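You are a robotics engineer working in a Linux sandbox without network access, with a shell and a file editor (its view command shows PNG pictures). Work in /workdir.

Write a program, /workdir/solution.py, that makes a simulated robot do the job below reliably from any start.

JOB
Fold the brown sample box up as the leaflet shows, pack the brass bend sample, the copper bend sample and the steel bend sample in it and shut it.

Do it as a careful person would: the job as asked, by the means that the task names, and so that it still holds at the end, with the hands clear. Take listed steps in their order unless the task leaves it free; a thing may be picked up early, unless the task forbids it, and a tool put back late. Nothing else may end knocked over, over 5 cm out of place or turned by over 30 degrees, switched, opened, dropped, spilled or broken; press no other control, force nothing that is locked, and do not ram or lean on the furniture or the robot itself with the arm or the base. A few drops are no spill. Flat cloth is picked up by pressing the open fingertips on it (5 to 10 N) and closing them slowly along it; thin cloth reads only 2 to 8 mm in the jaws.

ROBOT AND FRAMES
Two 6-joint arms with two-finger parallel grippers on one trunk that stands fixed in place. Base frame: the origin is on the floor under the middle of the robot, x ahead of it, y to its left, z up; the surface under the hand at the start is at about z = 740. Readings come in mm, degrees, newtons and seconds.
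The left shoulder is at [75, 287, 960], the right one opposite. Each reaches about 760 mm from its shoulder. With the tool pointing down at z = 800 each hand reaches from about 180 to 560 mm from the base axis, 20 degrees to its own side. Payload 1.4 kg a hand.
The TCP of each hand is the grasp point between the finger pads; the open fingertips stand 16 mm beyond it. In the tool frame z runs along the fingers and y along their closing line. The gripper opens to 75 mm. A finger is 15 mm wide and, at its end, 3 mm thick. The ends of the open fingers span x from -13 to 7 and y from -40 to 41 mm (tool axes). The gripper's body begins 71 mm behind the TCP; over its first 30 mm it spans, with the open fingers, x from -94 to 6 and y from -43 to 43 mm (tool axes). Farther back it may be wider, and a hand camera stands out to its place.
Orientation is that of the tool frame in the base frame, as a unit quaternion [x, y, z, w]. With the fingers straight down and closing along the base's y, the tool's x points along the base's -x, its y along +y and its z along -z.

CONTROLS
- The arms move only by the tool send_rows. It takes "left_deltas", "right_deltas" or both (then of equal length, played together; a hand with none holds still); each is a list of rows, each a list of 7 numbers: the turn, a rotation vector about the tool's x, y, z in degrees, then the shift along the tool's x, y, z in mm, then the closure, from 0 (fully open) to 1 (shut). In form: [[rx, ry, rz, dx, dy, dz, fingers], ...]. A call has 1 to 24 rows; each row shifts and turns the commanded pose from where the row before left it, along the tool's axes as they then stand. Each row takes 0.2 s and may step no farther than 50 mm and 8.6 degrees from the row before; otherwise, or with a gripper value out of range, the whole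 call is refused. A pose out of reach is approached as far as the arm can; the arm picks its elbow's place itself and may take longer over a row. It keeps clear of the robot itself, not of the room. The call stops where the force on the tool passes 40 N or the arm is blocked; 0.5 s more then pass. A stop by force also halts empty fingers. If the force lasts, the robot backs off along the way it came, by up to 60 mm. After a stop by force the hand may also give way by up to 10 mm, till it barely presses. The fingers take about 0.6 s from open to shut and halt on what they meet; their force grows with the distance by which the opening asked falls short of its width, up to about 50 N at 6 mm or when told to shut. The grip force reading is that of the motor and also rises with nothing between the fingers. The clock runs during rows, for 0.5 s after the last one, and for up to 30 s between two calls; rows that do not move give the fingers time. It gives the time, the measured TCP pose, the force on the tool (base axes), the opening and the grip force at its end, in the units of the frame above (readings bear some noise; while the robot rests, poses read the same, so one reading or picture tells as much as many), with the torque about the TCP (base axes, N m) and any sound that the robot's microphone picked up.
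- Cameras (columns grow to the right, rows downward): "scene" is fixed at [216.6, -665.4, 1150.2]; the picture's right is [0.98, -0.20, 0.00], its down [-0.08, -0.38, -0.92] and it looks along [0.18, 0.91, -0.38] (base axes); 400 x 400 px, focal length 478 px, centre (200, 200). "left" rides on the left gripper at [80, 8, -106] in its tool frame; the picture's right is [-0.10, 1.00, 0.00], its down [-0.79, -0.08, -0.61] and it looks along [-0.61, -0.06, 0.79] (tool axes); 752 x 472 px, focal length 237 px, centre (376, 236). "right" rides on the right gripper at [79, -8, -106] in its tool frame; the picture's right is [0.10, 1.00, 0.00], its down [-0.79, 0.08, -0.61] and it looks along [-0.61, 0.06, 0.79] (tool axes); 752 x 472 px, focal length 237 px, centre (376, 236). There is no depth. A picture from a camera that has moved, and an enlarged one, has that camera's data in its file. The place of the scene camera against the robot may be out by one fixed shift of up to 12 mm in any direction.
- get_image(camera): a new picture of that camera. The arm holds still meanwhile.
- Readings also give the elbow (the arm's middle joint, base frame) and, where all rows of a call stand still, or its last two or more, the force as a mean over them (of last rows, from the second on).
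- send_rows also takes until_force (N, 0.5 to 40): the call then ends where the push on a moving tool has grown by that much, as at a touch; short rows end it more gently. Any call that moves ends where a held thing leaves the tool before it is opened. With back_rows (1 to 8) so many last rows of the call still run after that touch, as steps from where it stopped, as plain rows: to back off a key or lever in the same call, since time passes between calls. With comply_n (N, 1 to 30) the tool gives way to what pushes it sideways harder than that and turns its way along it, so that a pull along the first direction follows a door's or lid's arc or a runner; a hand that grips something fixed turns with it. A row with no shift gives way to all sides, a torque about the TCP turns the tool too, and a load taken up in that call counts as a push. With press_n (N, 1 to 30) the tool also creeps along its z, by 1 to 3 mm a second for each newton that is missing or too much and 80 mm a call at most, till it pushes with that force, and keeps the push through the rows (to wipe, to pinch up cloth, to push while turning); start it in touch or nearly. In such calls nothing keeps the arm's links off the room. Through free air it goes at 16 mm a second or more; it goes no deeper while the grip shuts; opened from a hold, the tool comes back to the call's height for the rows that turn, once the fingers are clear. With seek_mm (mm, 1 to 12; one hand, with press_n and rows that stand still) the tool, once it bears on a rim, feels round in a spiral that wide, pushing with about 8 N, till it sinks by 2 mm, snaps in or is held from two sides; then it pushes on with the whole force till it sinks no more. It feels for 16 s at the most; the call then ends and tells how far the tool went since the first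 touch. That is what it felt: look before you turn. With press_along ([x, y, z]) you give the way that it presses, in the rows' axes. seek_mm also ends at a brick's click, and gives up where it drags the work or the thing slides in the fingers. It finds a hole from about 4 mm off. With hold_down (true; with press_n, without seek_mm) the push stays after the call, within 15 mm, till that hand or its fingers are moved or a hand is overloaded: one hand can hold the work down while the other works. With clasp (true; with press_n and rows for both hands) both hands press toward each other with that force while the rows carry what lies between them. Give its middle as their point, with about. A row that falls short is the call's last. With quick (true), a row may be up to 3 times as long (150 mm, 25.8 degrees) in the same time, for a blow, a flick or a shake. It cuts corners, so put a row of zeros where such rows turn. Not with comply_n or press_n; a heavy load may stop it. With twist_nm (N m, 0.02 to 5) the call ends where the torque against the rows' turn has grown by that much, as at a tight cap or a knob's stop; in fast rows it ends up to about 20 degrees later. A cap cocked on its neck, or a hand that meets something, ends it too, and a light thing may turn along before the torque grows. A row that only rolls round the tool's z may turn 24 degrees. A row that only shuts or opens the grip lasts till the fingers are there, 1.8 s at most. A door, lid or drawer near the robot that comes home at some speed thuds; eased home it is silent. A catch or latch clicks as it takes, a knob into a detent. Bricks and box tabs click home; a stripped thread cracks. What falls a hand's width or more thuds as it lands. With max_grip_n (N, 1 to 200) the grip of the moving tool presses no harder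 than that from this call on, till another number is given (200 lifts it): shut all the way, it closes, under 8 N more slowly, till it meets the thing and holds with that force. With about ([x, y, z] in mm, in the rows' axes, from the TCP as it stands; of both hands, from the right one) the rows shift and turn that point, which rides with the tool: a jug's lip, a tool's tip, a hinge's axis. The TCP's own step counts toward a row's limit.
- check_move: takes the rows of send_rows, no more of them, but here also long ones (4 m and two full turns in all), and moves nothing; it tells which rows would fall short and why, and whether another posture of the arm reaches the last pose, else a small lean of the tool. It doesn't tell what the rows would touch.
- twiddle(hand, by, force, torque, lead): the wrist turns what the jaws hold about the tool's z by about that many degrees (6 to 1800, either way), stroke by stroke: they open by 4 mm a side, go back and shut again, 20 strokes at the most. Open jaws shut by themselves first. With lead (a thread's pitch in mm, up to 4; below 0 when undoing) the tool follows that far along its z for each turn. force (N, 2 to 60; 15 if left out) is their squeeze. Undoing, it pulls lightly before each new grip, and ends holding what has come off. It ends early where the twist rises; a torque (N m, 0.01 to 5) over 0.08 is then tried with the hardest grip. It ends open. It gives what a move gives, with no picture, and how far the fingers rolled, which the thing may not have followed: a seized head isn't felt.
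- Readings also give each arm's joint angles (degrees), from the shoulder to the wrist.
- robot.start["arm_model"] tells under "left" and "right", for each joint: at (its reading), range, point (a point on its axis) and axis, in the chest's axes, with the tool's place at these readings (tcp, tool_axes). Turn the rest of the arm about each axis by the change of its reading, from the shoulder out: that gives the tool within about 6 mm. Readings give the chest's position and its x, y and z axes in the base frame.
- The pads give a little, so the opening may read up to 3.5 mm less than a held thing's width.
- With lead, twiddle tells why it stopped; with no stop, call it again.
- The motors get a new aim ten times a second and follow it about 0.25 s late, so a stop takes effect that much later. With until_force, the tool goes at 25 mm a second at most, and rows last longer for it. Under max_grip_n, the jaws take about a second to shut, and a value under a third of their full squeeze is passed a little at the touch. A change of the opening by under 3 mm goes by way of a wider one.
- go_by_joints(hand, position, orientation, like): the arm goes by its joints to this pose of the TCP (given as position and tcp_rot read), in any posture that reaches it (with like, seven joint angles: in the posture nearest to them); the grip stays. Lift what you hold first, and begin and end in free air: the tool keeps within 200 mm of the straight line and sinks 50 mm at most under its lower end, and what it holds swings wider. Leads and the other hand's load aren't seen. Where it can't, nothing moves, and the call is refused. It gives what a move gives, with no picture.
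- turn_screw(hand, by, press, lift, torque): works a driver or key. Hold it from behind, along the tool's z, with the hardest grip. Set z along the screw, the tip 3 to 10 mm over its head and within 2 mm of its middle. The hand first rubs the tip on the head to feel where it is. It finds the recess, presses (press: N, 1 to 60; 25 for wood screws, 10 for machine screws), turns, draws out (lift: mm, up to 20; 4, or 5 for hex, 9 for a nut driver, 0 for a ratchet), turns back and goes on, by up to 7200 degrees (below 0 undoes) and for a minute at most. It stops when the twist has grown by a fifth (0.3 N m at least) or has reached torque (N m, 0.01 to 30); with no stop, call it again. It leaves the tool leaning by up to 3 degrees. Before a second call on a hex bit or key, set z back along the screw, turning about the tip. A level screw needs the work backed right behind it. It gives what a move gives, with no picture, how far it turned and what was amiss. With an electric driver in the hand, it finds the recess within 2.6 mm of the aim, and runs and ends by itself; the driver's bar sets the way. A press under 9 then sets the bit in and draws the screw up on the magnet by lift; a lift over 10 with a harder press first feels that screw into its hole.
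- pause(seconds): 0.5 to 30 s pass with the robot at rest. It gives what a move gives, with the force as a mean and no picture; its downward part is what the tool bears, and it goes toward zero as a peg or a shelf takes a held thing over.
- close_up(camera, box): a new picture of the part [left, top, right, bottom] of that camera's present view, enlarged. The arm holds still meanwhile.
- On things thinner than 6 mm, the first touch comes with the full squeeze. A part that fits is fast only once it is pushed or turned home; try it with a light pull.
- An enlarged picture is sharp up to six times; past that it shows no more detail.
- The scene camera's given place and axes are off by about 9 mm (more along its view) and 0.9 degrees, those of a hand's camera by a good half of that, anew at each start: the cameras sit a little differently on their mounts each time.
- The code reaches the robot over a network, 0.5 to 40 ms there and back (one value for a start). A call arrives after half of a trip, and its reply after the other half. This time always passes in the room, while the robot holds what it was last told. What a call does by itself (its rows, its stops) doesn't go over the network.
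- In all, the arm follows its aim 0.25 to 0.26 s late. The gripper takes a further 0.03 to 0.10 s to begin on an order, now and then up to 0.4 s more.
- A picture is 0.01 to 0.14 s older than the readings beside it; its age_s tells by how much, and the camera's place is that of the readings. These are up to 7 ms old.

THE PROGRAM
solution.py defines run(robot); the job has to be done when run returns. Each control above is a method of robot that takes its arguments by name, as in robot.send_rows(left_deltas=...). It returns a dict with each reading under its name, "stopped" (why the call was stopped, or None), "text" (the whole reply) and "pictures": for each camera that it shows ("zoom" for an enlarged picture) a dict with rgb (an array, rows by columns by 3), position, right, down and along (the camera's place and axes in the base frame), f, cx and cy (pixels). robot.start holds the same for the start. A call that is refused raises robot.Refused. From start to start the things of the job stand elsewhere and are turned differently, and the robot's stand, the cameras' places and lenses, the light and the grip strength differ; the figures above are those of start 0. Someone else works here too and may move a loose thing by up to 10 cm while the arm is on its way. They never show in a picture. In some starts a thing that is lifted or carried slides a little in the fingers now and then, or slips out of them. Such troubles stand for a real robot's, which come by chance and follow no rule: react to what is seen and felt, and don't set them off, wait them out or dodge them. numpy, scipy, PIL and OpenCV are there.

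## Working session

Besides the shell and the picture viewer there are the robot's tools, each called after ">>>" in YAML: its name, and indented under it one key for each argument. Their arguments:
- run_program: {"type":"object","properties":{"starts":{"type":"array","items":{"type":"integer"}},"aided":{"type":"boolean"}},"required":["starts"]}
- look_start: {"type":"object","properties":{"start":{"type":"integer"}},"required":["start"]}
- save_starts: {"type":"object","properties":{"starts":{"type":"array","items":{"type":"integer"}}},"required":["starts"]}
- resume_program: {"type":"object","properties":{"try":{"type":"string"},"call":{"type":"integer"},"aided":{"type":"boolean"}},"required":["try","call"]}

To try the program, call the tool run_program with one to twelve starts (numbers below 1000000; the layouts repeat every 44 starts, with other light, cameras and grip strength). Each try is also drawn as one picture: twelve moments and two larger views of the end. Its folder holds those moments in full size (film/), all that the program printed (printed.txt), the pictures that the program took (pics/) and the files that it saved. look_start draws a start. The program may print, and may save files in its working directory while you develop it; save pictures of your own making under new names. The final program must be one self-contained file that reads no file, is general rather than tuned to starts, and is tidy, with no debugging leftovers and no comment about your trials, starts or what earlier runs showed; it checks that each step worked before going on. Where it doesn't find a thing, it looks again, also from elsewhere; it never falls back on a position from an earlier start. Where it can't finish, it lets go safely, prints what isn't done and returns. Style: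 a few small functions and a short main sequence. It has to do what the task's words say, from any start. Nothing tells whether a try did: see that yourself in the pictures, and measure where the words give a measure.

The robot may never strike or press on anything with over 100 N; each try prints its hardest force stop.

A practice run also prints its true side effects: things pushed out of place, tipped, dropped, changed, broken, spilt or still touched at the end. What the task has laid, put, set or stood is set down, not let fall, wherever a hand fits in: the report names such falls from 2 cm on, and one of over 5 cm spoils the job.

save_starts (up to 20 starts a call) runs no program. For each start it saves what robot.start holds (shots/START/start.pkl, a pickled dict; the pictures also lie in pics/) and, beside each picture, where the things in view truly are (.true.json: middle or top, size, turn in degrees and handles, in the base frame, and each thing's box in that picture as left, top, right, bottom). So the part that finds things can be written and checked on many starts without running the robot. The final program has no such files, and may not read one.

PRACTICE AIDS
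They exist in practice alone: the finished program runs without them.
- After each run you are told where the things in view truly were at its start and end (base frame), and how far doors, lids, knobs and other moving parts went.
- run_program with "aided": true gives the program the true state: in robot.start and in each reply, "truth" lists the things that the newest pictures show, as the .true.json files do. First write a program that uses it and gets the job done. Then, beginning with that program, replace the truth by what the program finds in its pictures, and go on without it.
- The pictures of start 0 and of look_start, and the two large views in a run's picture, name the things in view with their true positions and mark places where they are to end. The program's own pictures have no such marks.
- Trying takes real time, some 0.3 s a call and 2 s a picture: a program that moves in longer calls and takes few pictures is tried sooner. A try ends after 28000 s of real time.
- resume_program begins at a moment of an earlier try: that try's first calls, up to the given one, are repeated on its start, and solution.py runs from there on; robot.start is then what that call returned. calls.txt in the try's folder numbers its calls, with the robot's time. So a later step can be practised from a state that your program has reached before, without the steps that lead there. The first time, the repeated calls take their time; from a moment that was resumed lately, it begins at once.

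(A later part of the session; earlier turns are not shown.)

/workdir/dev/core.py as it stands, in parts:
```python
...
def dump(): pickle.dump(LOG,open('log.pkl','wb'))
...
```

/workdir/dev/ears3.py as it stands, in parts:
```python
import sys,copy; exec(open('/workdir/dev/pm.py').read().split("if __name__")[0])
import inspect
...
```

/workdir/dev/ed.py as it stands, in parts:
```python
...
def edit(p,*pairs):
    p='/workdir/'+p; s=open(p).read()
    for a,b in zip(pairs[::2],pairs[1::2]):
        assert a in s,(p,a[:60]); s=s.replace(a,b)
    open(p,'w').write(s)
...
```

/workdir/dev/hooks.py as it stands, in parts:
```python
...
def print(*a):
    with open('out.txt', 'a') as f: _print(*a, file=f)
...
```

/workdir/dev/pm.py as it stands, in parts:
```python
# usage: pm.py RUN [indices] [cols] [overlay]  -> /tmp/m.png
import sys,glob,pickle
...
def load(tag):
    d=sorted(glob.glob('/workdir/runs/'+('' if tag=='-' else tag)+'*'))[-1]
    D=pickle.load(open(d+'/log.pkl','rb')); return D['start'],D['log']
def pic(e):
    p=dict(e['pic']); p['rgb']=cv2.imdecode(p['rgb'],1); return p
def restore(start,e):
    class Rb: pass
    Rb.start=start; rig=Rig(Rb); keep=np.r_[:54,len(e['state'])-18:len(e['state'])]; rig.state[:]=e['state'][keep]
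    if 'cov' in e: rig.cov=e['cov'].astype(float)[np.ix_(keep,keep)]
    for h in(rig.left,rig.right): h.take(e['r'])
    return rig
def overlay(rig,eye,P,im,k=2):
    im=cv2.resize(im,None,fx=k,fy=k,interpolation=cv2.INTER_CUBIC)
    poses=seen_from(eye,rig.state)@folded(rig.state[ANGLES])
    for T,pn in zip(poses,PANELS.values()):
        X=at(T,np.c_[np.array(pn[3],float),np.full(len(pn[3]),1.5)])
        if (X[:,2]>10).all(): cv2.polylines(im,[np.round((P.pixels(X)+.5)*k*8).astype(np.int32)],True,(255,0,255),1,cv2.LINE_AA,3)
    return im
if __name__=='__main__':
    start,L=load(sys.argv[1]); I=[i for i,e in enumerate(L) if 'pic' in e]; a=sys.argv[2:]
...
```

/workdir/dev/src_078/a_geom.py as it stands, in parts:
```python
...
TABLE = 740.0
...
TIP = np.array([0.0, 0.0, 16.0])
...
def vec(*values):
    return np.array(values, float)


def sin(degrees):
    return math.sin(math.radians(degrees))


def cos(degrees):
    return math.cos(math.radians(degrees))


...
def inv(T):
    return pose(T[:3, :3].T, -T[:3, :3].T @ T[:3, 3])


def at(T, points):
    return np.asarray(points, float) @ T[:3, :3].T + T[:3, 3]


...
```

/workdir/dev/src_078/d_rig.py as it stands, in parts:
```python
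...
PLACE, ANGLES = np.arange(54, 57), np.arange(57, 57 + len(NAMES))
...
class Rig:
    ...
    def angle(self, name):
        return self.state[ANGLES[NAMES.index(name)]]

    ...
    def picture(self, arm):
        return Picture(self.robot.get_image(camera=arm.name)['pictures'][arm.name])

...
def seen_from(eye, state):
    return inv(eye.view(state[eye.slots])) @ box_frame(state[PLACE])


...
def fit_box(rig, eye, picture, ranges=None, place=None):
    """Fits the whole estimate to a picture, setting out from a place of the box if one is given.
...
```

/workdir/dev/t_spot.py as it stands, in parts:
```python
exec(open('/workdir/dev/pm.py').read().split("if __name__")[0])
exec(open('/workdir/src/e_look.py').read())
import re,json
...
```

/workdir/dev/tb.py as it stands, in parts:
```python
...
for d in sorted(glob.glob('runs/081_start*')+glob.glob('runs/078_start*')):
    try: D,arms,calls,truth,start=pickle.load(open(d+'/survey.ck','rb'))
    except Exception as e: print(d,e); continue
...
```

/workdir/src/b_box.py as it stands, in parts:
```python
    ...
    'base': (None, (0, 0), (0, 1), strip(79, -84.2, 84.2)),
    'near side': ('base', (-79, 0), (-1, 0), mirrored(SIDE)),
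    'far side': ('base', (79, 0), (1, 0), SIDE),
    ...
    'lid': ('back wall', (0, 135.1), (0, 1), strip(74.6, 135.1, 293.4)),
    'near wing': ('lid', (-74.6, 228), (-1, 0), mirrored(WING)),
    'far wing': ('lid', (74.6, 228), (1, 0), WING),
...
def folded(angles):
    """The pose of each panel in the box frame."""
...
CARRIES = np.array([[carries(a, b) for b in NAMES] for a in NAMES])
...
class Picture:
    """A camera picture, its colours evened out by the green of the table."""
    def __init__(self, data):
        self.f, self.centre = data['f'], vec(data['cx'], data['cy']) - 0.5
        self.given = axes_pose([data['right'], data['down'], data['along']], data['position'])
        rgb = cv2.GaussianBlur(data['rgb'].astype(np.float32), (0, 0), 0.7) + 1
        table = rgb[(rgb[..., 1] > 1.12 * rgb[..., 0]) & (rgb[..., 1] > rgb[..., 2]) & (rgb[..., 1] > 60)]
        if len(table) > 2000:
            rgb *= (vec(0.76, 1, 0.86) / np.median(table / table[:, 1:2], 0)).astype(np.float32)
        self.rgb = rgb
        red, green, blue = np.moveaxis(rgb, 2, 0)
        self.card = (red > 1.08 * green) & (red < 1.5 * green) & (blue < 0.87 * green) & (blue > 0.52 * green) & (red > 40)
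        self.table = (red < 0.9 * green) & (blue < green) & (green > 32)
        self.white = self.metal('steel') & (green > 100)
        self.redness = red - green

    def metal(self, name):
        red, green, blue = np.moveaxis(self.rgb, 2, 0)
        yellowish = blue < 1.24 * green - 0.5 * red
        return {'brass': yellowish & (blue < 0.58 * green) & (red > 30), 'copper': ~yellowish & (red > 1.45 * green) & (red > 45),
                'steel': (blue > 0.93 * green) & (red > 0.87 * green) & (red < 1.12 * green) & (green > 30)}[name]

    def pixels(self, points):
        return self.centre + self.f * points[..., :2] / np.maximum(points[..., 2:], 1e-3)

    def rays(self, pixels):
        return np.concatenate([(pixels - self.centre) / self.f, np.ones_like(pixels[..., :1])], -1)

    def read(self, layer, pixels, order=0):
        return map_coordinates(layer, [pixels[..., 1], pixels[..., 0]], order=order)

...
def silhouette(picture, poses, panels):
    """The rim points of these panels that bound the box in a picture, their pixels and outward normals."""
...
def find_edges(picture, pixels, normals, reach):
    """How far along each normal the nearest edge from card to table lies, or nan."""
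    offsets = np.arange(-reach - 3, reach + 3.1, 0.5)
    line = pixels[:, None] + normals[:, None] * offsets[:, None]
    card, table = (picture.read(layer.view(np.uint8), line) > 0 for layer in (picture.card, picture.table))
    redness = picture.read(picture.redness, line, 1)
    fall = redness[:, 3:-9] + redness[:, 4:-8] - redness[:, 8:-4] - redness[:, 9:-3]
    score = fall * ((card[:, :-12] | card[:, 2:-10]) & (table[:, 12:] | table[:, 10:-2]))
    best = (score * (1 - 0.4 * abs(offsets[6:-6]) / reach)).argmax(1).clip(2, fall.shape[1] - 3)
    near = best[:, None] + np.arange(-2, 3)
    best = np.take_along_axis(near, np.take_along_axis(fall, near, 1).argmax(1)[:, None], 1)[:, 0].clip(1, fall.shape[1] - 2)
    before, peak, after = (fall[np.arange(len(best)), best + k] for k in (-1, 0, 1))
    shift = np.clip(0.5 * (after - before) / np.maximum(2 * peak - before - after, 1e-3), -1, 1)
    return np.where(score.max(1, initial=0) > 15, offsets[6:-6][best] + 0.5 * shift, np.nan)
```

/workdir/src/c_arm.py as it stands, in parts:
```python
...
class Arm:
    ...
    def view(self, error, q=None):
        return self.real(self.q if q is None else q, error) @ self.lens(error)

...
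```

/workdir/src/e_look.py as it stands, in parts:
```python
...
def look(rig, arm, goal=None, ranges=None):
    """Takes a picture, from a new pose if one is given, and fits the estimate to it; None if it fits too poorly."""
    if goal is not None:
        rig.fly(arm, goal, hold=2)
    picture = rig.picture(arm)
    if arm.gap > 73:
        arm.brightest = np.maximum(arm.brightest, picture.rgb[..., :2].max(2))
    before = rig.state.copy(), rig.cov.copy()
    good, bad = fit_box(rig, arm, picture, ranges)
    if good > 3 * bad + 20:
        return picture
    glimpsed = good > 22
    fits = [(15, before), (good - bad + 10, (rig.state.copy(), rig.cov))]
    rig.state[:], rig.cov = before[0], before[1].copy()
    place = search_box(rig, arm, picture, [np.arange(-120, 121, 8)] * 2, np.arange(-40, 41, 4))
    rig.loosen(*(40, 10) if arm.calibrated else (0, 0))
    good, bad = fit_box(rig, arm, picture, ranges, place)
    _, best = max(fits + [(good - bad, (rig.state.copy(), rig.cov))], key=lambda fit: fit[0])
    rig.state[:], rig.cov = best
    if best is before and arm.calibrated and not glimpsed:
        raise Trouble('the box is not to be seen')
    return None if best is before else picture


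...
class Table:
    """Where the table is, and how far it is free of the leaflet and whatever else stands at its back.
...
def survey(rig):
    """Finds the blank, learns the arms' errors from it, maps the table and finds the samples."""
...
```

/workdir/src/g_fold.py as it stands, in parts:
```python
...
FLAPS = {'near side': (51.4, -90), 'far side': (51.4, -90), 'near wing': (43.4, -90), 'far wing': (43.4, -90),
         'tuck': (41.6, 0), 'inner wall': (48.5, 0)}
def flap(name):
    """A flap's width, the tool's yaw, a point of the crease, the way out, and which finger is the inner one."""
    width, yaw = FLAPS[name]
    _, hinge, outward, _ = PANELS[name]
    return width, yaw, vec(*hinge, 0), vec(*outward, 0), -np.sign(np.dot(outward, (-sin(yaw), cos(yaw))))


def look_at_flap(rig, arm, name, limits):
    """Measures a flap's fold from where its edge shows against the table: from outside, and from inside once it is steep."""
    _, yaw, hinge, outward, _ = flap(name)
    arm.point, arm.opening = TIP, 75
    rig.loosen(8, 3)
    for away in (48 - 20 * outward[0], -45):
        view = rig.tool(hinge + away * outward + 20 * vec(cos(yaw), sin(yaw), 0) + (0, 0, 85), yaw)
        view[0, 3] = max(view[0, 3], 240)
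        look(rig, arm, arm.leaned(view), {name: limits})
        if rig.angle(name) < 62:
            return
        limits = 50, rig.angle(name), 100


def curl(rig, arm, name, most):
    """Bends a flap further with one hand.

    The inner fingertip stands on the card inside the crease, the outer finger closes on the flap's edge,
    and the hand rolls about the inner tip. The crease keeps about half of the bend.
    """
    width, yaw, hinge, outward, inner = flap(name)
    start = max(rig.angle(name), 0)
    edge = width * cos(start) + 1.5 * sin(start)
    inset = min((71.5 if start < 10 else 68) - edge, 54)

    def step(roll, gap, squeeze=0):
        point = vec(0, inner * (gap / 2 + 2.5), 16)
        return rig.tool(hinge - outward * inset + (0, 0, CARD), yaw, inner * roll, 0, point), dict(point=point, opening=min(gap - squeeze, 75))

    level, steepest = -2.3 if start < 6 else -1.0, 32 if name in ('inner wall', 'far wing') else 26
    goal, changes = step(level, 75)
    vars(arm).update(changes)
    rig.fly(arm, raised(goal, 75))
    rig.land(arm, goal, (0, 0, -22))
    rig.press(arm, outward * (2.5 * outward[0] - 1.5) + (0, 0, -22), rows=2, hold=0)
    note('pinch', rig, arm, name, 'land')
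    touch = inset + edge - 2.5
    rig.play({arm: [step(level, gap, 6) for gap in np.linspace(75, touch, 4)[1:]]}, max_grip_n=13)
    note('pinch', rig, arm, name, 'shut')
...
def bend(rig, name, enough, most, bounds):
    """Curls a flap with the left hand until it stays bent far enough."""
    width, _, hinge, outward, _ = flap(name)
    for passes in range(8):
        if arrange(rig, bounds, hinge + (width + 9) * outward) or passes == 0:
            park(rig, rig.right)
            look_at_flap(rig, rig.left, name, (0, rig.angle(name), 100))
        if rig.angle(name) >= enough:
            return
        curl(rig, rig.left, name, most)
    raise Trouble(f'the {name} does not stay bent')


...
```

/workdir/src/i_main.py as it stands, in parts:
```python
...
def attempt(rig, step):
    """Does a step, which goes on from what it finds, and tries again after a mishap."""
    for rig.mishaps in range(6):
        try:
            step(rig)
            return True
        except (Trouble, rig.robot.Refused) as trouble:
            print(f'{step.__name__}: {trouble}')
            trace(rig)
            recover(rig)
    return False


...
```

```bash
cd /workdir && cp -r src dev/src_081 && cat > /tmp/e1.py <<'E'
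exec(open('dev/ed.py').read())
edit('src/b_box.py',
"""        self.table = (red < 0.9 * green) & (blue < green) & (green > 32)
""",
"""        self.ground = self.table = (red < 0.9 * green) & (blue < green) & (green > 32)
""",
"""    def metal(self, name):
""",
"""    def add_floor(self, past_table):
        \"\"\"Card that overhangs the table shows against whatever is greyer than it among these pixels.\"\"\"
        floor = past_table & (self.redness < 0.14 * self.rgb[..., 1])
        self.ground, self.card = self.table | floor, self.card & ~floor

    def metal(self, name):
""",
"""    def read(self, layer, pixels, order=0):
""",
"""    def on_table(self, view):
        \"\"\"Where each pixel's ray meets the table's plane.\"\"\"
        ways = self.rays(np.dstack(np.indices(self.card.shape)[::-1])) @ view[:3, :3].T
        return view[:3, 3] + ways * (TABLE - view[2, 3]) / np.minimum(ways[..., 2:], -0.01)

    def read(self, layer, pixels, order=0):
""",
"""the nearest edge from card to table lies""", """the nearest edge from card to ground lies""",
"""    card, table = (picture.read(layer.view(np.uint8), line) > 0 for layer in (picture.card, picture.table))
""",
"""    card, ground = (picture.read(layer.view(np.uint8), line) > 0 for layer in (picture.card, picture.ground))
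""",
"""(table[:, 12:] | table[:, 10:-2])""", """(ground[:, 12:] | ground[:, 10:-2])""")
edit('src/e_look.py',
"""    picture = rig.picture(arm)
    if arm.gap > 73:
""",
"""    picture = rig.picture(arm)
    if rig.table is not None:
        picture.add_floor(Table.read(rig.table.top, picture.on_table(arm.view(rig.state[arm.slots]))) < 6)
    if arm.gap > 73:
""")
edit('src/g_fold.py',
"def curl(rig, arm, name, most):", "def curl(rig, arm, name, most, misses):",
"""    and the hand rolls about the inner tip. The crease keeps about half of the bend.
""",
"""    and the hand rolls about the inner tip. The crease keeps about half of the bend.
    Each time the outer finger has missed a flat flap's edge, it sets out lower.
""",
"""    level, steepest = -2.3 if start < 6 else -1.0, 32 if name in ('inner wall', 'far wing') else 26
""",
"""    level = (-2.3 if start < 6 else -1.0) - 0.9 * (misses % 4) * (start < 15)
    steepest = 32 if name in ('inner wall', 'far wing') else 26
""",
"""    width, _, hinge, outward, _ = flap(name)
    for passes in range(8):
""",
"""    width, _, hinge, outward, _ = flap(name)
    misses = rig.mishaps
    for passes in range(10):
""",
"""        if rig.angle(name) >= enough:
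            return
        curl(rig, rig.left, name, most)
""",
"""        before = rig.angle(name)
        if before >= enough:
            return
        curl(rig, rig.left, name, most, misses)
        misses += rig.angle(name) < before + 3
""",
"""shows against the table: from outside""", """shows against the ground: from outside""")
edit('src/i_main.py', "for rig.mishaps in range(6):", "for rig.mishaps in range(7):")
E
python3 /tmp/e1.py; grep -n "curl(" src/*.py; cat src/h_lid.py
cat > dev/fl.py <<'E'
import sys
sys.argv=sys.argv[:1]+sys.argv[1:]
exec(open('/workdir/dev/pm.py').read().split("if __name__")[0].replace('[a-d]_','[a-f]_'))
run=sys.argv[1]
start,L=load(run)
D=pickle.load(open(sorted(glob.glob('runs/'+run+'*'))[-1]+'/survey.ck','rb'))[0]
I=[i for i,e in enumerate(L) if 'pic' in e]
n0=[n for n,i in enumerate(I) if L[i]['call']>0 and n>=21]
for n in n0:
    e=L[I[n]]
    if e['opt']['camera']=='scene' or not e['true']: continue
    out=[]
    for fl in (0,1):
        rig=restore(start,e); arm=getattr(rig,e['opt']['camera']); P=Picture(pic(e))
        p=(inv(rig.box)@arm.pose)[:3,3]
        name='near side' if p[1]<100 else 'near wing'
        if not(arm is rig.left and p[0]<-60 and p[2]>80 and (abs(p[1]+20)<15 or abs(p[1]-208)<15)) and not (len(sys.argv)>2): break
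        past=Table.read(D['table']['top'],P.on_table(arm.view(rig.state[arm.slots])))<6
        if fl: P.add_floor(past)
        g=fit_box(rig,arm,P,{name:(0,max(rig.angle(name),0),100)})
        out.append('%s %.0f %s'%(g,rig.angle(name),rig.state[PLACE].round(1)))
    if out: print(run,n,name,'true %.0f'%L[min(I[n]+1,len(L)-1)]['true'][name],*out,sep=' | ')
E
for r in 081_start62 078_start25 078_start30 078_start31 081_start60 081_start68; do python3 dev/fl.py $r > /tmp/fl_$r.txt 2>&1 & done; wait; cat /tmp/fl_*.txt | cut -c1-170
```

```text
src/g_fold.py:31:def curl(rig, arm, name, most, misses):
src/g_fold.py:94:        curl(rig, rig.left, name, most, misses)


# ---------------------------------------------------------------- shutting

def crease_lid(rig):
    """Bends the wings square, and the tuck less far, so that it will press on the front wall and hold the lid shut."""
    for name, enough, most in (('far wing', 85, 182), ('near wing', 85, 182), ('tuck', 45, 110)):
        bend(rig, name, enough, most, FOR_FLAPS)


def lift_lid(rig, arm):
    """Lifts the lid by its tuck, so that it stays far enough off the table to get a finger under it."""
    tuck = rig.angle('tuck')

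    def step(angle):
        angles, lid = np.zeros(len(NAMES)), min(angle, 9)
        angles[[NAMES.index(name) for name in ('back wall', 'lid', 'tuck')]] = angle, lid, tuck - angle / 4
        return rig.tool(at(folded(angles)[-1], (0, 293.4 + 20, 1.5)), 0, 90 - tuck - 0.75 * angle - lid, -10)

    arm.opening, arm.point = 35, TIP
    back = pose(np.eye(3), (0, 0, -45))
    rig.fly(arm, raised(step(0) @ back, 30))
    rig.play({arm: [step(0) @ back] + between(step(0) @ back, step(0), mm=12)}, 1)
    set_opening(rig, arm, 0, max_grip_n=20)
    rig.play({arm: [step(angle) for angle in np.linspace(0, 60, 16)[1:]]}, 1)
    rep(rig, arm, 'lifted')
    rig.play({arm: [step(angle) for angle in np.linspace(60, 20, 9)[1:]]})
    rep(rig, arm, 'lowered')
    set_opening(rig, arm, 40)
    rig.go(arm, arm.goal @ back, mm=15)
    rep(rig, arm, 'free')


LID_CREASE = vec(0, 84.2, 52.4)


def turned(angle):
    """The way a panel points that has swung up from the lid's side by an angle."""
    return vec(0, cos(angle), sin(angle))


def lid_step(rig, angle, reach=80, gap=0, push=None):
    """A fingertip behind the lid, which has turned by an angle in all; opened, the other one stands by the crease."""
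    centre, radius = (vec(0, 84.2, 1.5), reach + 51) if angle < 90 else (LID_CREASE, reach)
    point = vec(0, -gap / 2 - 1.2, 16)
    goal = rig.tool(centre + radius * turned(angle) - 2 * turned(angle + 90), 0, np.interp(angle, [40, 90, 145, 190], [52, 35, 35, -10]), -15, point)
    if push is None:
        return goal, dict(point=point, opening=gap, push=rig.box[:3, :3] @ turned(angle + 90) * min(1, angle / 60) * 230 / radius)
    force, lever = push
    return goal, dict(point=point + (0, reach - lever, 0), opening=gap, push=rig.box[:3, :3] @ force)


def tuck_step(rig, v, z, force=0, roll=-22):
    """The shut fingers before the tuck, their upright face toward its edge."""
    return rig.tool((0, v, z), 0, roll, -10), dict(push=rig.box[:3, :3] @ vec(0, force, 0))


def look_at_lid(rig):
    """Measures the two folds of the lid; once both have been bent, they spring back alike."""
    rig.left.opening, rig.left.point = 75, TIP
    rig.loosen(4, 2)
    ranges = {('back wall', 'lid'): (25, 75, 94)} if rig.angle('lid') > 20 else {'back wall': (0, rig.angle('back wall'), 60)}
    look(rig, rig.left, rig.left.leaned(rig.tool((-10, 200, 235), 0, 0, -15)), ranges)
    rep(rig, rig.left, 'lid %.0f %.0f' % (rig.angle('back wall'), rig.angle('lid')))


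def shut_lid(rig, arm, helper):
    """Swings the back wall up and the lid over, while the helper holds the tray down by its front wall."""
    helper.opening, helper.point = 0, TIP
    goal = rig.tool((0, -80, 55), 0, -45, -10)
    rig.fly(helper, raised(goal, 30), max_grip_n=30)
    rig.land(helper, goal, (0, 3, -13))
    look_at_lid(rig)
    arm.opening = 0
    start = rig.angle('back wall') - 8
    if rig.angle('lid') > 20:
        way = [(angle, 80) for angle in np.linspace(58, 90, 7)]
    else:
        way = [(start, reach) for reach in (215, 195, 175, 155)]
        way += [(angle, np.interp(angle, [50, 90], [138, 80])) for angle in np.linspace(start, 90, 13)]
    rig.fly(arm, raised(lid_step(rig, *way[0])[0], 70))
    rig.go(arm, lid_step(rig, *way[0])[0], mm=15)
    rig.play({arm: [lid_step(rig, *place) for place in way]})
    rep(rig, arm, 'up')
    for name in ('back wall', 'lid'):
        rig.expect(name, 50, 8)
    rig.play({arm: [lid_step(rig, angle, 78, np.interp(angle, [100, 140], [0, 69])) for angle in np.linspace(90, 150, 15)[1:]]}, 1)
    rep(rig, arm, 'over')
    rig.play({arm: [lid_step(rig, 150, 78, 69, ((0, -1, -force), 190 / force)) for force in np.linspace(3, 6, 4)]}, 1)
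    rep(rig, arm, 'palm')
    guide_tuck(rig, arm, helper)


def guide_tuck(rig, arm, helper):
    """Brings the lid down, while the helper's upright finger bends the tuck in behind the front wall."""
    rig.lift(helper, 8)
    rig.go(helper, tuck_step(rig, -122, 68, roll=-45)[0])
    rig.go(helper, tuck_step(rig, -112, 74)[0], hold=1)
    rep(rig, helper, 'before'); peek(rig)
    way = [(150 + 3 * t, -112 + 39 * t, 74 - 6 * t, np.clip(9 * t - 2.5, 0, 5.5)) for t in np.linspace(0, 1, 11)[1:]]
    way += [(153 + 15 * t, -73, max(61, 68 - 20 * t), 5.5 - 1.5 * t) for t in np.linspace(0, 1, 11)[1:]]
    for part in np.split(np.array(way), 4):
        rig.play({arm: [lid_step(rig, angle, 78, 69, ((0, -1 - 0.5 * force, -6 - force), (190 + 37 * force) / (6 + force))) for angle, _, _, force in part],
                  helper: [tuck_step(rig, *row[1:]) for row in part]}, 1)
        rep(rig, helper, 'down')
    peek(rig)
    rig.play({arm: [lid_step(rig, 168 + 13 * t, 78, 69, ((0, 3 * t - 3, -10 - 5 * t), 36 + 24 * t)) for t in np.linspace(0, 1, 9)[1:]],
              helper: [tuck_step(rig, -73 - 25 * t, 61 + 6 * t, max(0, 4 - 16 * t)) for t in np.linspace(0, 1, 9)[1:]]}, 1)
    rep(rig, arm, 'pressed'); peek(rig)
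    rig.back_out(helper, 50)
    rig.go(helper, tuck_step(rig, -190, 110)[0])
    rig.lift(arm, 60)
    rep(rig, arm, 'free')
    park(rig, arm)


def shut_box(rig):
    left, right = rig.left, rig.right
    for _ in range(6):
        look_at_lid(rig)
        if rig.angle('back wall') + rig.angle('lid') > 172:
            return
        if arrange(rig, FOR_LID):
            continue
        look_at_front(rig)
        if rig.angle('back wall') > 13:
            shut_lid(rig, left, right)
        else:
            grip_front(rig)
            rig.press(right, (0, 0, -6))
            rig.loosen(3, 2)
            look(rig, left, rig.tool((-30, 250, 110)))
            lift_lid(rig, left)
            let_go(rig, right)
            rig.expect('back wall', 20, 8)
    raise Trouble('the lid does not stay shut')
078_start25 | 41 | near side | true 1 | (77, 0) -1 [409.8 144.6   7. ] | (84, 3) 12 [408.9 146.2   6.8]
078_start25 | 42 | near side | true 14 | (69, 1) 13 [411.5 145.8   6.8] | (92, 1) 14 [411.5 146.2   6.7]
078_start25 | 45 | near side | true 71 | (66, 12) 70 [428.4 139.2  -4.5] | (66, 12) 70 [428.4 139.2  -4.5]
078_start25 | 55 | near side | true 71 | (67, 3) 71 [3.991e+02 1.457e+02 3.000e-01] | (67, 3) 71 [3.991e+02 1.457e+02 3.000e-01]
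078_start25 | 59 | near side | true 72 | (56, 0) 75 [395.9 149.9   0.7] | (56, 0) 75 [395.9 149.9   0.7]
078_start25 | 62 | near side | true 72 | (64, 0) 76 [396.2 147.    1. ] | (64, 0) 76 [396.2 147.    1. ]
078_start25 | 96 | near wing | true 0 | (115, 4) -4 [388.2  39.7   2.5] | (159, 0) -2 [388.9  39.6   2.2]
078_start25 | 97 | near wing | true 18 | (118, 2) -2 [388.8  39.7   2.5] | (140, 0) 23 [388.9  39.8   2.5]
078_start25 | 98 | near wing | true 29 | (120, 5) 33 [388.6  39.7   2.2] | (142, 0) 33 [388.6  39.6   2.2]
078_start25 | 99 | near wing | true 61 | (146, 0) 61 [389.1  38.7   2.3] | (146, 0) 61 [389.1  38.7   2.3]
078_start25 | 100 | near wing | true 93 | (140, 0) 101 [389.8  39.    2.2] | (140, 0) 101 [389.8  39.    2.2]
078_start30 | 47 | near side | true 0 | (63, 0) -3 [397.5 143.2   9.5] | (88, 3) 10 [397.6 144.2   9.3]
078_start30 | 48 | near side | true 13 | (63, 1) 11 [398.4 143.1   9.2] | (97, 1) 14 [398.5 143.8   9. ]
078_start30 | 51 | near side | true 74 | (84, 3) 88 [406.7 142.    3.3] | (84, 3) 88 [406.7 142.    3.3]
078_start30 | 60 | near side | true 73 | (49, 12) 72 [408.4 137.9   3.2] | (49, 12) 72 [408.4 137.9   3.2]
078_start30 | 64 | near side | true 74 | (56, 0) 101 [407.8 140.9   3.3] | (56, 0) 101 [407.8 140.9   3.3]
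078_start30 | 67 | near side | true 74 | (73, 0) 76 [407.6 140.3   3.4] | (73, 0) 76 [407.6 140.3   3.4]
078_start30 | 100 | near wing | true 0 | (122, 4) -5 [394.3  36.2   1.2] | (144, 0) 3 [394.6  36.3   1.1]
078_start30 | 101 | near wing | true 18 | (128, 1) 18 [395.3  36.5   1.1] | (145, 0) 20 [395.2  36.5   1.1]
078_start30 | 102 | near wing | true 29 | (133, 4) 32 [394.8  36.7   1.2] | (152, 0) 31 [394.8  36.6   1.2]
078_start30 | 103 | near wing | true 62 | (143, 0) 62 [394.1  36.5   1.2] | (143, 0) 62 [394.1  36.5   1.2]
078_start30 | 107 | near wing | true 89 | (137, 0) 101 [398.7  36.4  -1.7] | (137, 0) 101 [398.7  36.4  -1.7]
078_start31 | 40 | near side | true 0 | (76, 1) -2 [396.8 140.6   9.2] | (139, 1) -0 [397.7 141.4   8.9]
078_start31 | 41 | near side | true 13 | (72, 1) 12 [397.  141.4   8.7] | (102, 1) 13 [397.2 141.9   8.6]
078_start31 | 44 | near side | true 72 | (68, 5) 71 [ 4.108e+02  1.383e+02 -2.000e-01] | (68, 5) 71 [ 4.108e+02  1.383e+02 -2.000e-01]
078_start31 | 53 | near side | true 72 | (69, 4) 71 [ 4.097e+02  1.367e+02 -2.000e-01] | (69, 4) 71 [ 4.097e+02  1.367e+02 -2.000e-01]
078_start31 | 57 | near side | true 72 | (41, 0) 75 [405.3 140.5   0. ] | (41, 0) 75 [405.3 140.5   0. ]
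078_start31 | 60 | near side | true 72 | (67, 0) 71 [ 4.076e+02  1.378e+02 -1.000e-01] | (67, 0) 71 [ 4.076e+02  1.378e+02 -1.000e-01]
078_start31 | 94 | near wing | true 0 | (109, 7) -4 [387.8  41.    3.8] | (150, 0) -1 [388.1  41.    3.7]
078_start31 | 95 | near wing | true 18 | (101, 5) -1 [387.6  40.3   3.7] | (125, 1) 22 [387.6  40.5   3.7]
078_start31 | 98 | near wing | true 18 | (107, 6) 19 [390.7  38.8   1.3] | (128, 0) 22 [390.6  39.    1.2]
078_start31 | 99 | near wing | true 26 | (116, 8) 30 [391.   39.6   1. ] | (133, 0) 29 [391.   39.5   1. ]
078_start31 | 100 | near wing | true 53 | (123, 0) 53 [392.1  38.8   0.6] | (123, 0) 53 [392.1  38.8   0.6]
078_start31 | 101 | near wing | true 87 | (120, 0) 78 [392.1  38.7   0.7] | (120, 0) 78 [392.1  38.7   0.7]
081_start60 | 42 | near side | true 0 | (77, 0) -2 [398.6 182.1  11.8] | (126, 0) -0 [399.1 182.9  11.5]
081_start60 | 43 | near side | true 0 | (85, 0) -1 [397.7 183.3  11.5] | (133, 0) -1 [397.9 183.6  11.4]
081_start60 | 44 | near side | true 13 | (75, 0) 12 [397.5 183.1  11.3] | (97, 0) 13 [397.5 183.5  11.2]
081_start60 | 47 | near side | true 71 | (77, 4) 70 [413.4 180.2   1.8] | (77, 4) 70 [413.4 180.2   1.8]
081_start60 | 57 | near side | true 71 | (69, 4) 70 [395.7 151.5   1.1] | (69, 4) 70 [395.7 151.5   1.1]
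081_start60 | 61 | near side | true 71 | (63, 0) 71 [392.4 154.9   0.9] | (63, 0) 71 [392.4 154.9   0.9]
081_start60 | 64 | near side | true 71 | (63, 0) 70 [393.  151.6   1. ] | (63, 0) 70 [393.  151.6   1. ]
081_start60 | 97 | near wing | true 0 | (135, 1) -5 [390.5  36.2   1.7] | (168, 0) -1 [390.9  36.    1.7]
081_start60 | 98 | near wing | true 8 | (128, 1) 1 [390.7  36.6   1.7] | (155, 0) 8 [390.7  36.6   1.7]
081_start60 | 99 | near wing | true 21 | (134, 4) 25 [390.5  36.2   1.3] | (152, 0) 22 [390.7  35.8   1.3]
081_start60 | 100 | near wing | true 32 | (136, 0) 32 [395.3  31.5  -1.6] | (136, 0) 32 [395.3  31.5  -1.6]
081_start60 | 101 | near wing | true 61 | (152, 0) 61 [394.4  31.2  -1.5] | (152, 0) 61 [394.4  31.2  -1.5]
081_start60 | 102 | near wing | true 90 | (148, 0) 78 [394.3  31.1  -1.4] | (148, 0) 78 [394.3  31.1  -1.4]
081_start62 | 35 | near side | true 0 | (52, 25) 18 [397.2 142.6   3.8] | (97, 0) 1 [398.9 142.8   3.3]
081_start62 | 38 | near side | true 0 | (52, 39) 84 [397.8 145.1   3.7] | (100, 1) 0 [399.3 144.7   3.5]
081_start62 | 47 | near side | true 0 | (47, 38) 86 [397.2 143.7   3.2] | (134, 0) -2 [396.7 144.    3.3]
081_start62 | 51 | near side | true 0 | (43, 62) 74 [391.8 145.3   2.9] | (78, 3) 2 [392.3 144.7   2.9]
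081_start62 | 55 | near side | true 0 | (37, 31) 74 [387.1 145.7   3. ] | (84, 0) -4 [387.7 145.    3.1]
081_start62 | 59 | near side | true 0 | (38, 47) 74 [383.2 145.9   3.1] | (121, 0) -3 [383.7 145.1   3.2]
081_start68 | 55 | near side | true 0 | (131, 1) -0 [408.8 148.2   5.4] | (131, 1) -0 [408.8 148.2   5.4]
081_start68 | 56 | near side | true 13 | (100, 1) 13 [409.  148.7   5.4] | (100, 1) 13 [409.  148.7   5.4]
081_start68 | 59 | near side | true 72 | (76, 7) 72 [415.8 150.5   1.6] | (76, 7) 72 [415.8 150.5   1.6]
081_start68 | 69 | near side | true 72 | (62, 5) 71 [400.2 147.7   0.9] | (62, 5) 71 [400.2 147.7   0.9]
081_start68 | 73 | near side | true 73 | (53, 0) 100 [396.2 151.9   1.2] | (53, 0) 100 [396.2 151.9   1.2]
081_start68 | 76 | near side | true 73 | (66, 0) 100 [395.9 149.3   1.1] | (66, 0) 100 [395.9 149.3   1.1]
081_start68 | 111 | near wing | true 0 | (156, 0) -0 [391.7  38.4   0.6] | (156, 0) -0 [391.7  38.4   0.6]
081_start68 | 112 | near wing | true 18 | (135, 0) 21 [392.3  38.7   0.8] | (135, 0) 21 [392.3  38.7   0.8]
081_start68 | 113 | near wing | true 27 | (135, 0) 28 [3.927e+02 3.740e+01 3.000e-01] | (135, 0) 28 [3.927e+02 3.740e+01 3.000e-01]
081_start68 | 114 | near wing | true 64 | (131, 0) 64 [393.2  38.1   0.6] | (131, 0) 64 [393.2  38.1   0.6]
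081_start68 | 119 | near wing | true 100 | (130, 0) 102 [ 3.924e+02  3.760e+01 -1.000e-01] | (130, 0) 102 [ 3.924e+02  3.760e+01 -1.000e-01]
```

```bash
cd /workdir && cat > dev/fl2.py <<'E'
import sys
exec(open('/workdir/dev/pm.py').read().split("if __name__")[0].replace('[a-d]_','[a-f]_'))
ims=[]
for run,n,name in (('078_start25',41,'near side'),('078_start30',47,'near side'),('081_start62',35,'near side')):
    start,L=load(run)
    D=pickle.load(open(sorted(glob.glob('runs/'+run+'*'))[-1]+'/survey.ck','rb'))[0]
    I=[i for i,e in enumerate(L) if 'pic' in e]
    e=L[I[n]]
    rig=restore(start,e); arm=rig.left; P=Picture(pic(e))
    past=Table.read(D['table']['top'],P.on_table(arm.view(rig.state[arm.slots])))<6
    P.add_floor(past)
    g=fit_box(rig,arm,P,{name:(0,0,100)})
    im=np.clip(P.rgb*1.3,0,255).astype(np.uint8)
    a=overlay(rig,arm,P,im,3)[:900,900:1500]
    m=np.dstack([P.card*255,P.table*255,(P.ground&~P.table)*255]).astype(np.uint8)
    b=cv2.resize(m,None,fx=3,fy=3,interpolation=cv2.INTER_NEAREST)[:900,900:1500]
    ims+=[np.vstack([a,b])]
    print(rig.angle(name))
from PIL import Image
Image.fromarray(np.hstack(ims)).resize((1350,1350)).save('/tmp/m.png')
E
python3 dev/fl2.py
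```

```text
11.606104653377024
10.426606656328158
0.5449996217062978
```

View /tmp/m.png

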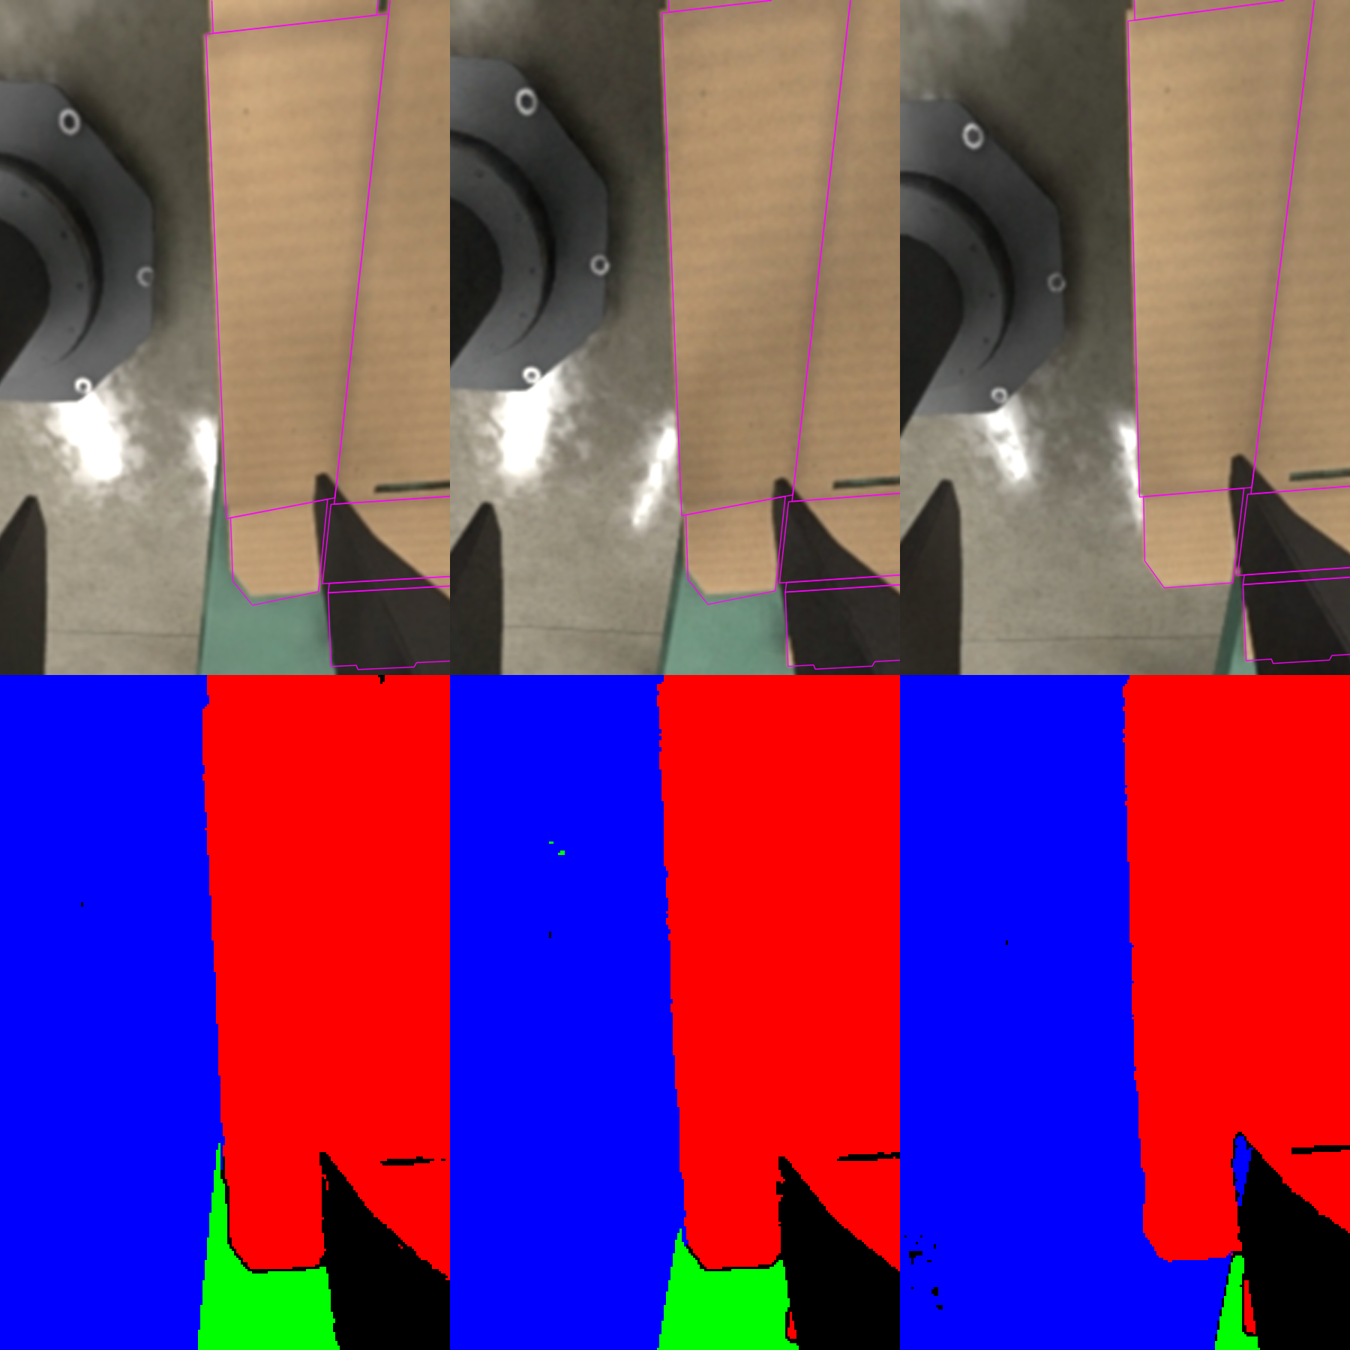

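```bash
cd /workdir && nproc && cat > dev/fl3.py <<'E'
import sys,os
os.environ['OMP_NUM_THREADS']='1';os.environ['OPENBLAS_NUM_THREADS']='1'
exec(open('/workdir/dev/pm.py').read().split("if __name__")[0].replace('[a-d]_','[a-g]_'))
cv2.setNumThreads(1)
MODE=0
def best_angle(rig, eye, picture, panels, low, likely, high):
    view, angles = seen_from(eye, rig.state), rig.state[ANGLES]
    tried, scores = np.arange(low, high + 1, 1.5), []
    key=(id(picture))
    for angle in tried:
        angles[panels] = angle
        _, pixels, normals = silhouette(picture, view @ folded(angles), CARRIES[panels].any(0))
        offsets = find_edges(picture, pixels, normals, 3)
        on_table = picture.read(picture.table.view(np.uint8), pixels - 3 * normals)
        if MODE==2: offsets=np.maximum(abs(offsets)-0.8,0)
        if MODE==3: offsets=np.maximum(abs(offsets)-1.2,0)*1.3
        scores.append(np.nansum(1 / (1 + offsets ** 2)) - 0.5 * on_table.sum() - 0.04 * abs(angle - likely))
    return tried[np.argmax(scores)]
def job(run):
    global MODE
    start,L=load(run)
    D=pickle.load(open(sorted(glob.glob('runs/'+run+'*'))[-1]+'/survey.ck','rb'))[0]
    I=[i for i,e in enumerate(L) if 'pic' in e]; rows=[]
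    for n in range(21,len(I)):
        e=L[I[n]]
        if e['opt']['camera']!='left' or not e['true']: continue
        rig=restore(start,e); p=at(inv(rig.box)@e['arms']['left']['goal'],TIP)
        for name in FLAPS:
            _,yaw,hinge,outward,_=flap(name)
            if np.linalg.norm(p-(hinge+(48-20*outward[0])*outward+20*vec(cos(yaw),sin(yaw),0)+(0,0,85)))<22: break
        else: continue
        true=L[min(I[n]+1,len(L)-1)]['true'][name]
        if true>50: continue
        out=[]
        for MODE in (0,1,2,3):
            rig=restore(start,e); arm=rig.left; P=Picture(pic(e))
            if MODE: P.add_floor(Table.read(D['table']['top'],P.on_table(arm.view(rig.state[arm.slots])))<6)
            fit_box(rig,arm,P,{name:(0,max(rig.angle(name),0)+(10 if true>3 else 0),60)})
            out.append(rig.angle(name))
        rows.append((run,n,name,true,*out))
    return rows
from multiprocessing import Pool
runs=[d.split('/')[1] for d in sorted(glob.glob('runs/081_start*/survey.ck')+glob.glob('runs/078_start*/survey.ck')) if '078_start29' not in d]
R=sum(Pool(int(sys.argv[1])).map(job,runs,1),[])
pickle.dump(R,open('/tmp/R.pkl','wb'))
for name in FLAPS:
    A=np.array([r[3:] for r in R if r[2]==name]); E=A[:,1:]-A[:,:1]
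    print(name,len(A),'rms',np.sqrt((E**2).mean(0)).round(1),'>6:',(abs(E)>6).sum(0))
for r in R:
    if max(abs(x-r[3]) for x in r[5:])>6: print(r[:3],np.round(r[3:]))
E
timeout 400 python3 dev/fl3.py $(nproc)
```

```text
2
near side 53 rms [18.7  3.3  3.   3.1] >6: [7 3 2 2]
far side 65 rms [2.6 2.1 2.1 2.1] >6: [2 1 1 1]
near wing 81 rms [2.9 2.5 2.4 2.3] >6: [1 0 0 0]
far wing 92 rms [4.2 4.2 4.2 4.3] >6: [1 1 1 1]
tuck 63 rms [2.7 2.7 2.4 2.4] >6: [2 2 1 1]
inner wall 74 rms [2.8 2.8 2.8 2.8] >6: [4 4 4 4]
('078_start22', 89, 'far wing') [19. 57. 57. 57. 57.]
('078_start25', 41, 'near side') [ 1. -1. 12. 12. 12.]
('078_start30', 47, 'near side') [ 0. -3. 10. -1. -1.]
('081_start29', 90, 'tuck') [ 0. 12. 12.  8.  8.]
('081_start46', 25, 'inner wall') [ 3. 11. 11. 11. 11.]
('081_start58', 94, 'tuck') [ 6. 12. 12. 11. 11.]
('081_start60', 32, 'inner wall') [1. 7. 7. 7. 7.]
('081_start60', 33, 'inner wall') [ 1. 10. 10. 10. 10.]
('081_start60', 34, 'inner wall') [ 2. 11. 11. 11. 11.]
('081_start62', 66, 'far side') [46. 60. 60. 60. 60.]
('081_start65', 34, 'near side') [ 0. 17. 17. 16. 16.]
```

```bash
cd /workdir && grep -hE "^[0-9]+ (inner wall|near side|far side|near wing|far wing|tuck) -?[0-9] g" runs/081_start{46,53,56,60,68,58,29}/out.txt | cut -c1-110 | sed 's/\[.*//' | head -90
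```

```text
142 inner wall -0 g66/15N:-0 g59/0N:1 -> 1 (seen 5) 
161 inner wall 1 g66/14N:1 g58/5N:20 -> 3 (seen 11) 
184 far side 0 g66/11N:0 g60/0N:0 -> 0 (seen -2) 
201 far side 0 g69/14N:1 g63/0N:9 -> 9 (seen 7) 
220 far side 9 g68/10N:9 g61/5N:44 -> 16 (seen 14) 
286 near side 0 g67/16N:0 g63/0N:9 -> 9 (seen 9) 
304 near side 9 g68/10N:10 g60/4N:45 -> 18 (seen 19) 
797 far wing 0 g67/15N:1 g56/0N:8 -> 8 (seen 5) 
813 far wing 8 g66/12N:9 g56/0N:60 -> 26 (seen 28) 
924 near wing 0 g66/14N:1 g57/0N:7 -> 7 (seen 10) 
942 near wing 7 g67/8N:8 g56/2N:46 -> 21 (seen 23) 
1034 tuck 1 g66/3N:1 g58/0N:9 -> 9 (seen 7) 
1052 tuck 9 g68/9N:9 g59/6N:52 -> 21 (seen 22) 
152 inner wall 0 g68/12N:0 g60/6N:24 -> 5 (seen 6) 
171 inner wall 5 g65/9N:6 g59/4N:32 -> 10 (seen 11) 
192 far side 0 g67/9N:0 g62/6N:37 -> 13 (seen 11) 
259 near side 0 g66/14N:1 g62/9N:38 -> 14 (seen 14) 
725 far wing 0 g66/10N:1 g55/0N:2 -> 2 (seen 3) 
866 near wing 0 g68/0N:0 g56/0N:0 -> 0 (seen -1) 
885 near wing 0 g65/2N:1 g58/0N:0 -> 0 (seen -1) 
903 near wing 0 g64/0N:0 g62/0N:0 -> 0 (seen -1) 
923 near wing 0 g68/0N:0 g58/0N:0 -> 0 (seen -1) 
941 near wing 0 g66/14N:2 g60/10N:45 -> 17 (seen 19) 
155 inner wall 0 g68/16N:-0 g60/5N:22 -> 5 (seen 7) 
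208 inner wall 5 g66/0N:5 g57/6N:29 -> 9 (seen 13) 
231 far side 0 g65/8N:0 g59/0N:1 -> 1 (seen 1) 
249 far side 1 g66/10N:1 g60/0N:0 -> 0 (seen 1) 
268 far side 0 g66/11N:0 g60/0N:3 -> 3 (seen 3) 
302 far side 3 g66/9N:3 g62/6N:40 -> 14 (seen 14) 
371 near side 0 g67/16N:1 g63/0N:6 -> 6 (seen 6) 
389 near side 6 g67/8N:7 g61/8N:45 -> 18 (seen 19) 
914 far wing 0 g64/2N:0 g56/0N:1 -> 1 (seen 2) 
931 far wing 1 g65/4N:1 g57/0N:1 -> 1 (seen 3) 
948 far wing 1 g66/14N:2 g57/0N:9 -> 9 (seen 7) 
966 far wing 9 g65/9N:9 g55/2N:57 -> 25 (seen 27) 
1093 near wing 0 g66/16N:1 g61/0N:1 -> 1 (seen 4) 
1113 near wing 1 g65/14N:2 g57/0N:7 -> 7 (seen 11) 
1132 near wing 7 g62/0N:7 g53/0N:9 -> 9 (seen 12) 
1151 near wing 9 g62/0N:9 g53/0N:9 -> 9 (seen 12) 
1169 near wing 9 g61/0N:9 g53/0N:9 -> 9 (seen 13) 
1188 near wing 9 g62/0N:9 g53/0N:9 -> 9 (seen 12) 
1208 near wing 9 g61/13N:9 g54/8N:48 -> 20 (seen 21) 
1337 tuck 0 g66/9N:0 g60/6N:44 -> 16 (seen 18) 
221 inner wall -0 g68/15N:0 g58/0N:0 -> 0 (seen 3) 
239 inner wall 0 g66/14N:1 g59/0N:16 -> 1 (seen 7) 
256 inner wall 1 g67/11N:1 g58/6N:17 -> 1 (seen 9) 
274 inner wall 1 g64/8N:2 g57/4N:15 -> 2 (seen 11) 
296 far side 0 g64/1N:0 g60/0N:1 -> 1 (seen 0) 
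314 far side 1 g68/16N:2 g61/2N:36 -> 13 (seen 11) 
381 near side 0 g67/11N:1 g61/0N:0 -> 0 (seen -1) 
398 near side 0 g67/10N:0 g65/0N:21 -> 13 (seen 12) 
859 far wing 0 g67/16N:1 g58/0N:7 -> 7 (seen 4) 
877 far wing 6 g68/11N:6 g57/0N:55 -> 23 (seen 24) 
967 near wing 0 g66/16N:2 g58/0N:8 -> 8 (seen 10) 
984 near wing 8 g68/12N:9 g58/2N:49 -> 21 (seen 25) 
1072 tuck 0 g64/1N:0 g57/0N:1 -> 1 (seen -2) 
1090 tuck 1 g66/14N:1 g61/0N:42 -> 17 (seen 17) 
438 inner wall -0 g68/15N:-0 g60/5N:25 -> 6 (seen 8) 
493 inner wall 6 g66/11N:7 g57/6N:33 -> 10 (seen 12) 
516 far side 0 g64/4N:0 g61/0N:1 -> 1 (seen -1) 
550 far side 1 g65/8N:1 g61/0N:0 -> 0 (seen -1) 
568 far side 0 g68/11N:0 g64/0N:4 -> 4 (seen 2) 
586 far side 4 g66/16N:4 g62/2N:41 -> 15 (seen 13) 
654 near side 0 g67/9N:1 g61/0N:13 -> 13 (seen 13) 
1119 far wing 0 g66/14N:1 g57/0N:8 -> 8 (seen 4) 
1159 far wing 8 g67/16N:9 g56/3N:56 -> 25 (seen 27) 
1245 near wing 0 g68/9N:1 g62/7N:46 -> 18 (seen 21) 
1346 tuck 1 g67/9N:0 g61/8N:44 -> 17 (seen 16) 
155 inner wall -0 g67/8N:0 g57/0N:4 -> 4 (seen 6) 
175 inner wall 4 g66/0N:4 g58/7N:29 -> 8 (seen 11) 
196 far side 0 g66/16N:1 g62/6N:37 -> 13 (seen 12) 
265 near side 0 g68/14N:0 g64/9N:39 -> 14 (seen 14) 
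731 far wing 0 g66/13N:1 g55/0N:12 -> 12 (seen 12) 
845 near wing 0 g67/9N:1 g61/9N:45 -> 17 (seen 19) 
934 tuck 0 g66/0N:0 g59/0N:6 -> 6 (seen 13) 
954 tuck 6 g63/15N:6 g56/8N:48 -> 19 (seen 23) 
132 inner wall 0 g67/9N:0 g59/7N:21 -> 5 (seen 7) 
149 inner wall 5 g64/6N:5 g59/8N:23 -> 5 (seen 8) 
167 inner wall 5 g65/1N:5 g56/7N:28 -> 8 (seen 12) 
190 far side 0 g66/15N:0 g62/0N:12 -> 12 (seen 11) 
256 near side 0 g68/12N:0 g63/11N:38 -> 13 (seen 12) 
700 far wing 0 g66/8N:0 g56/0N:19 -> 19 (seen 21) 
792 near wing 0 g68/16N:1 g59/9N:46 -> 19 (seen 21) 
878 tuck 0 g62/5N:1 g52/0N:1 -> 1 (seen 2) 
896 tuck 1 g68/11N:1 g61/8N:45 -> 17 (seen 20) 
```

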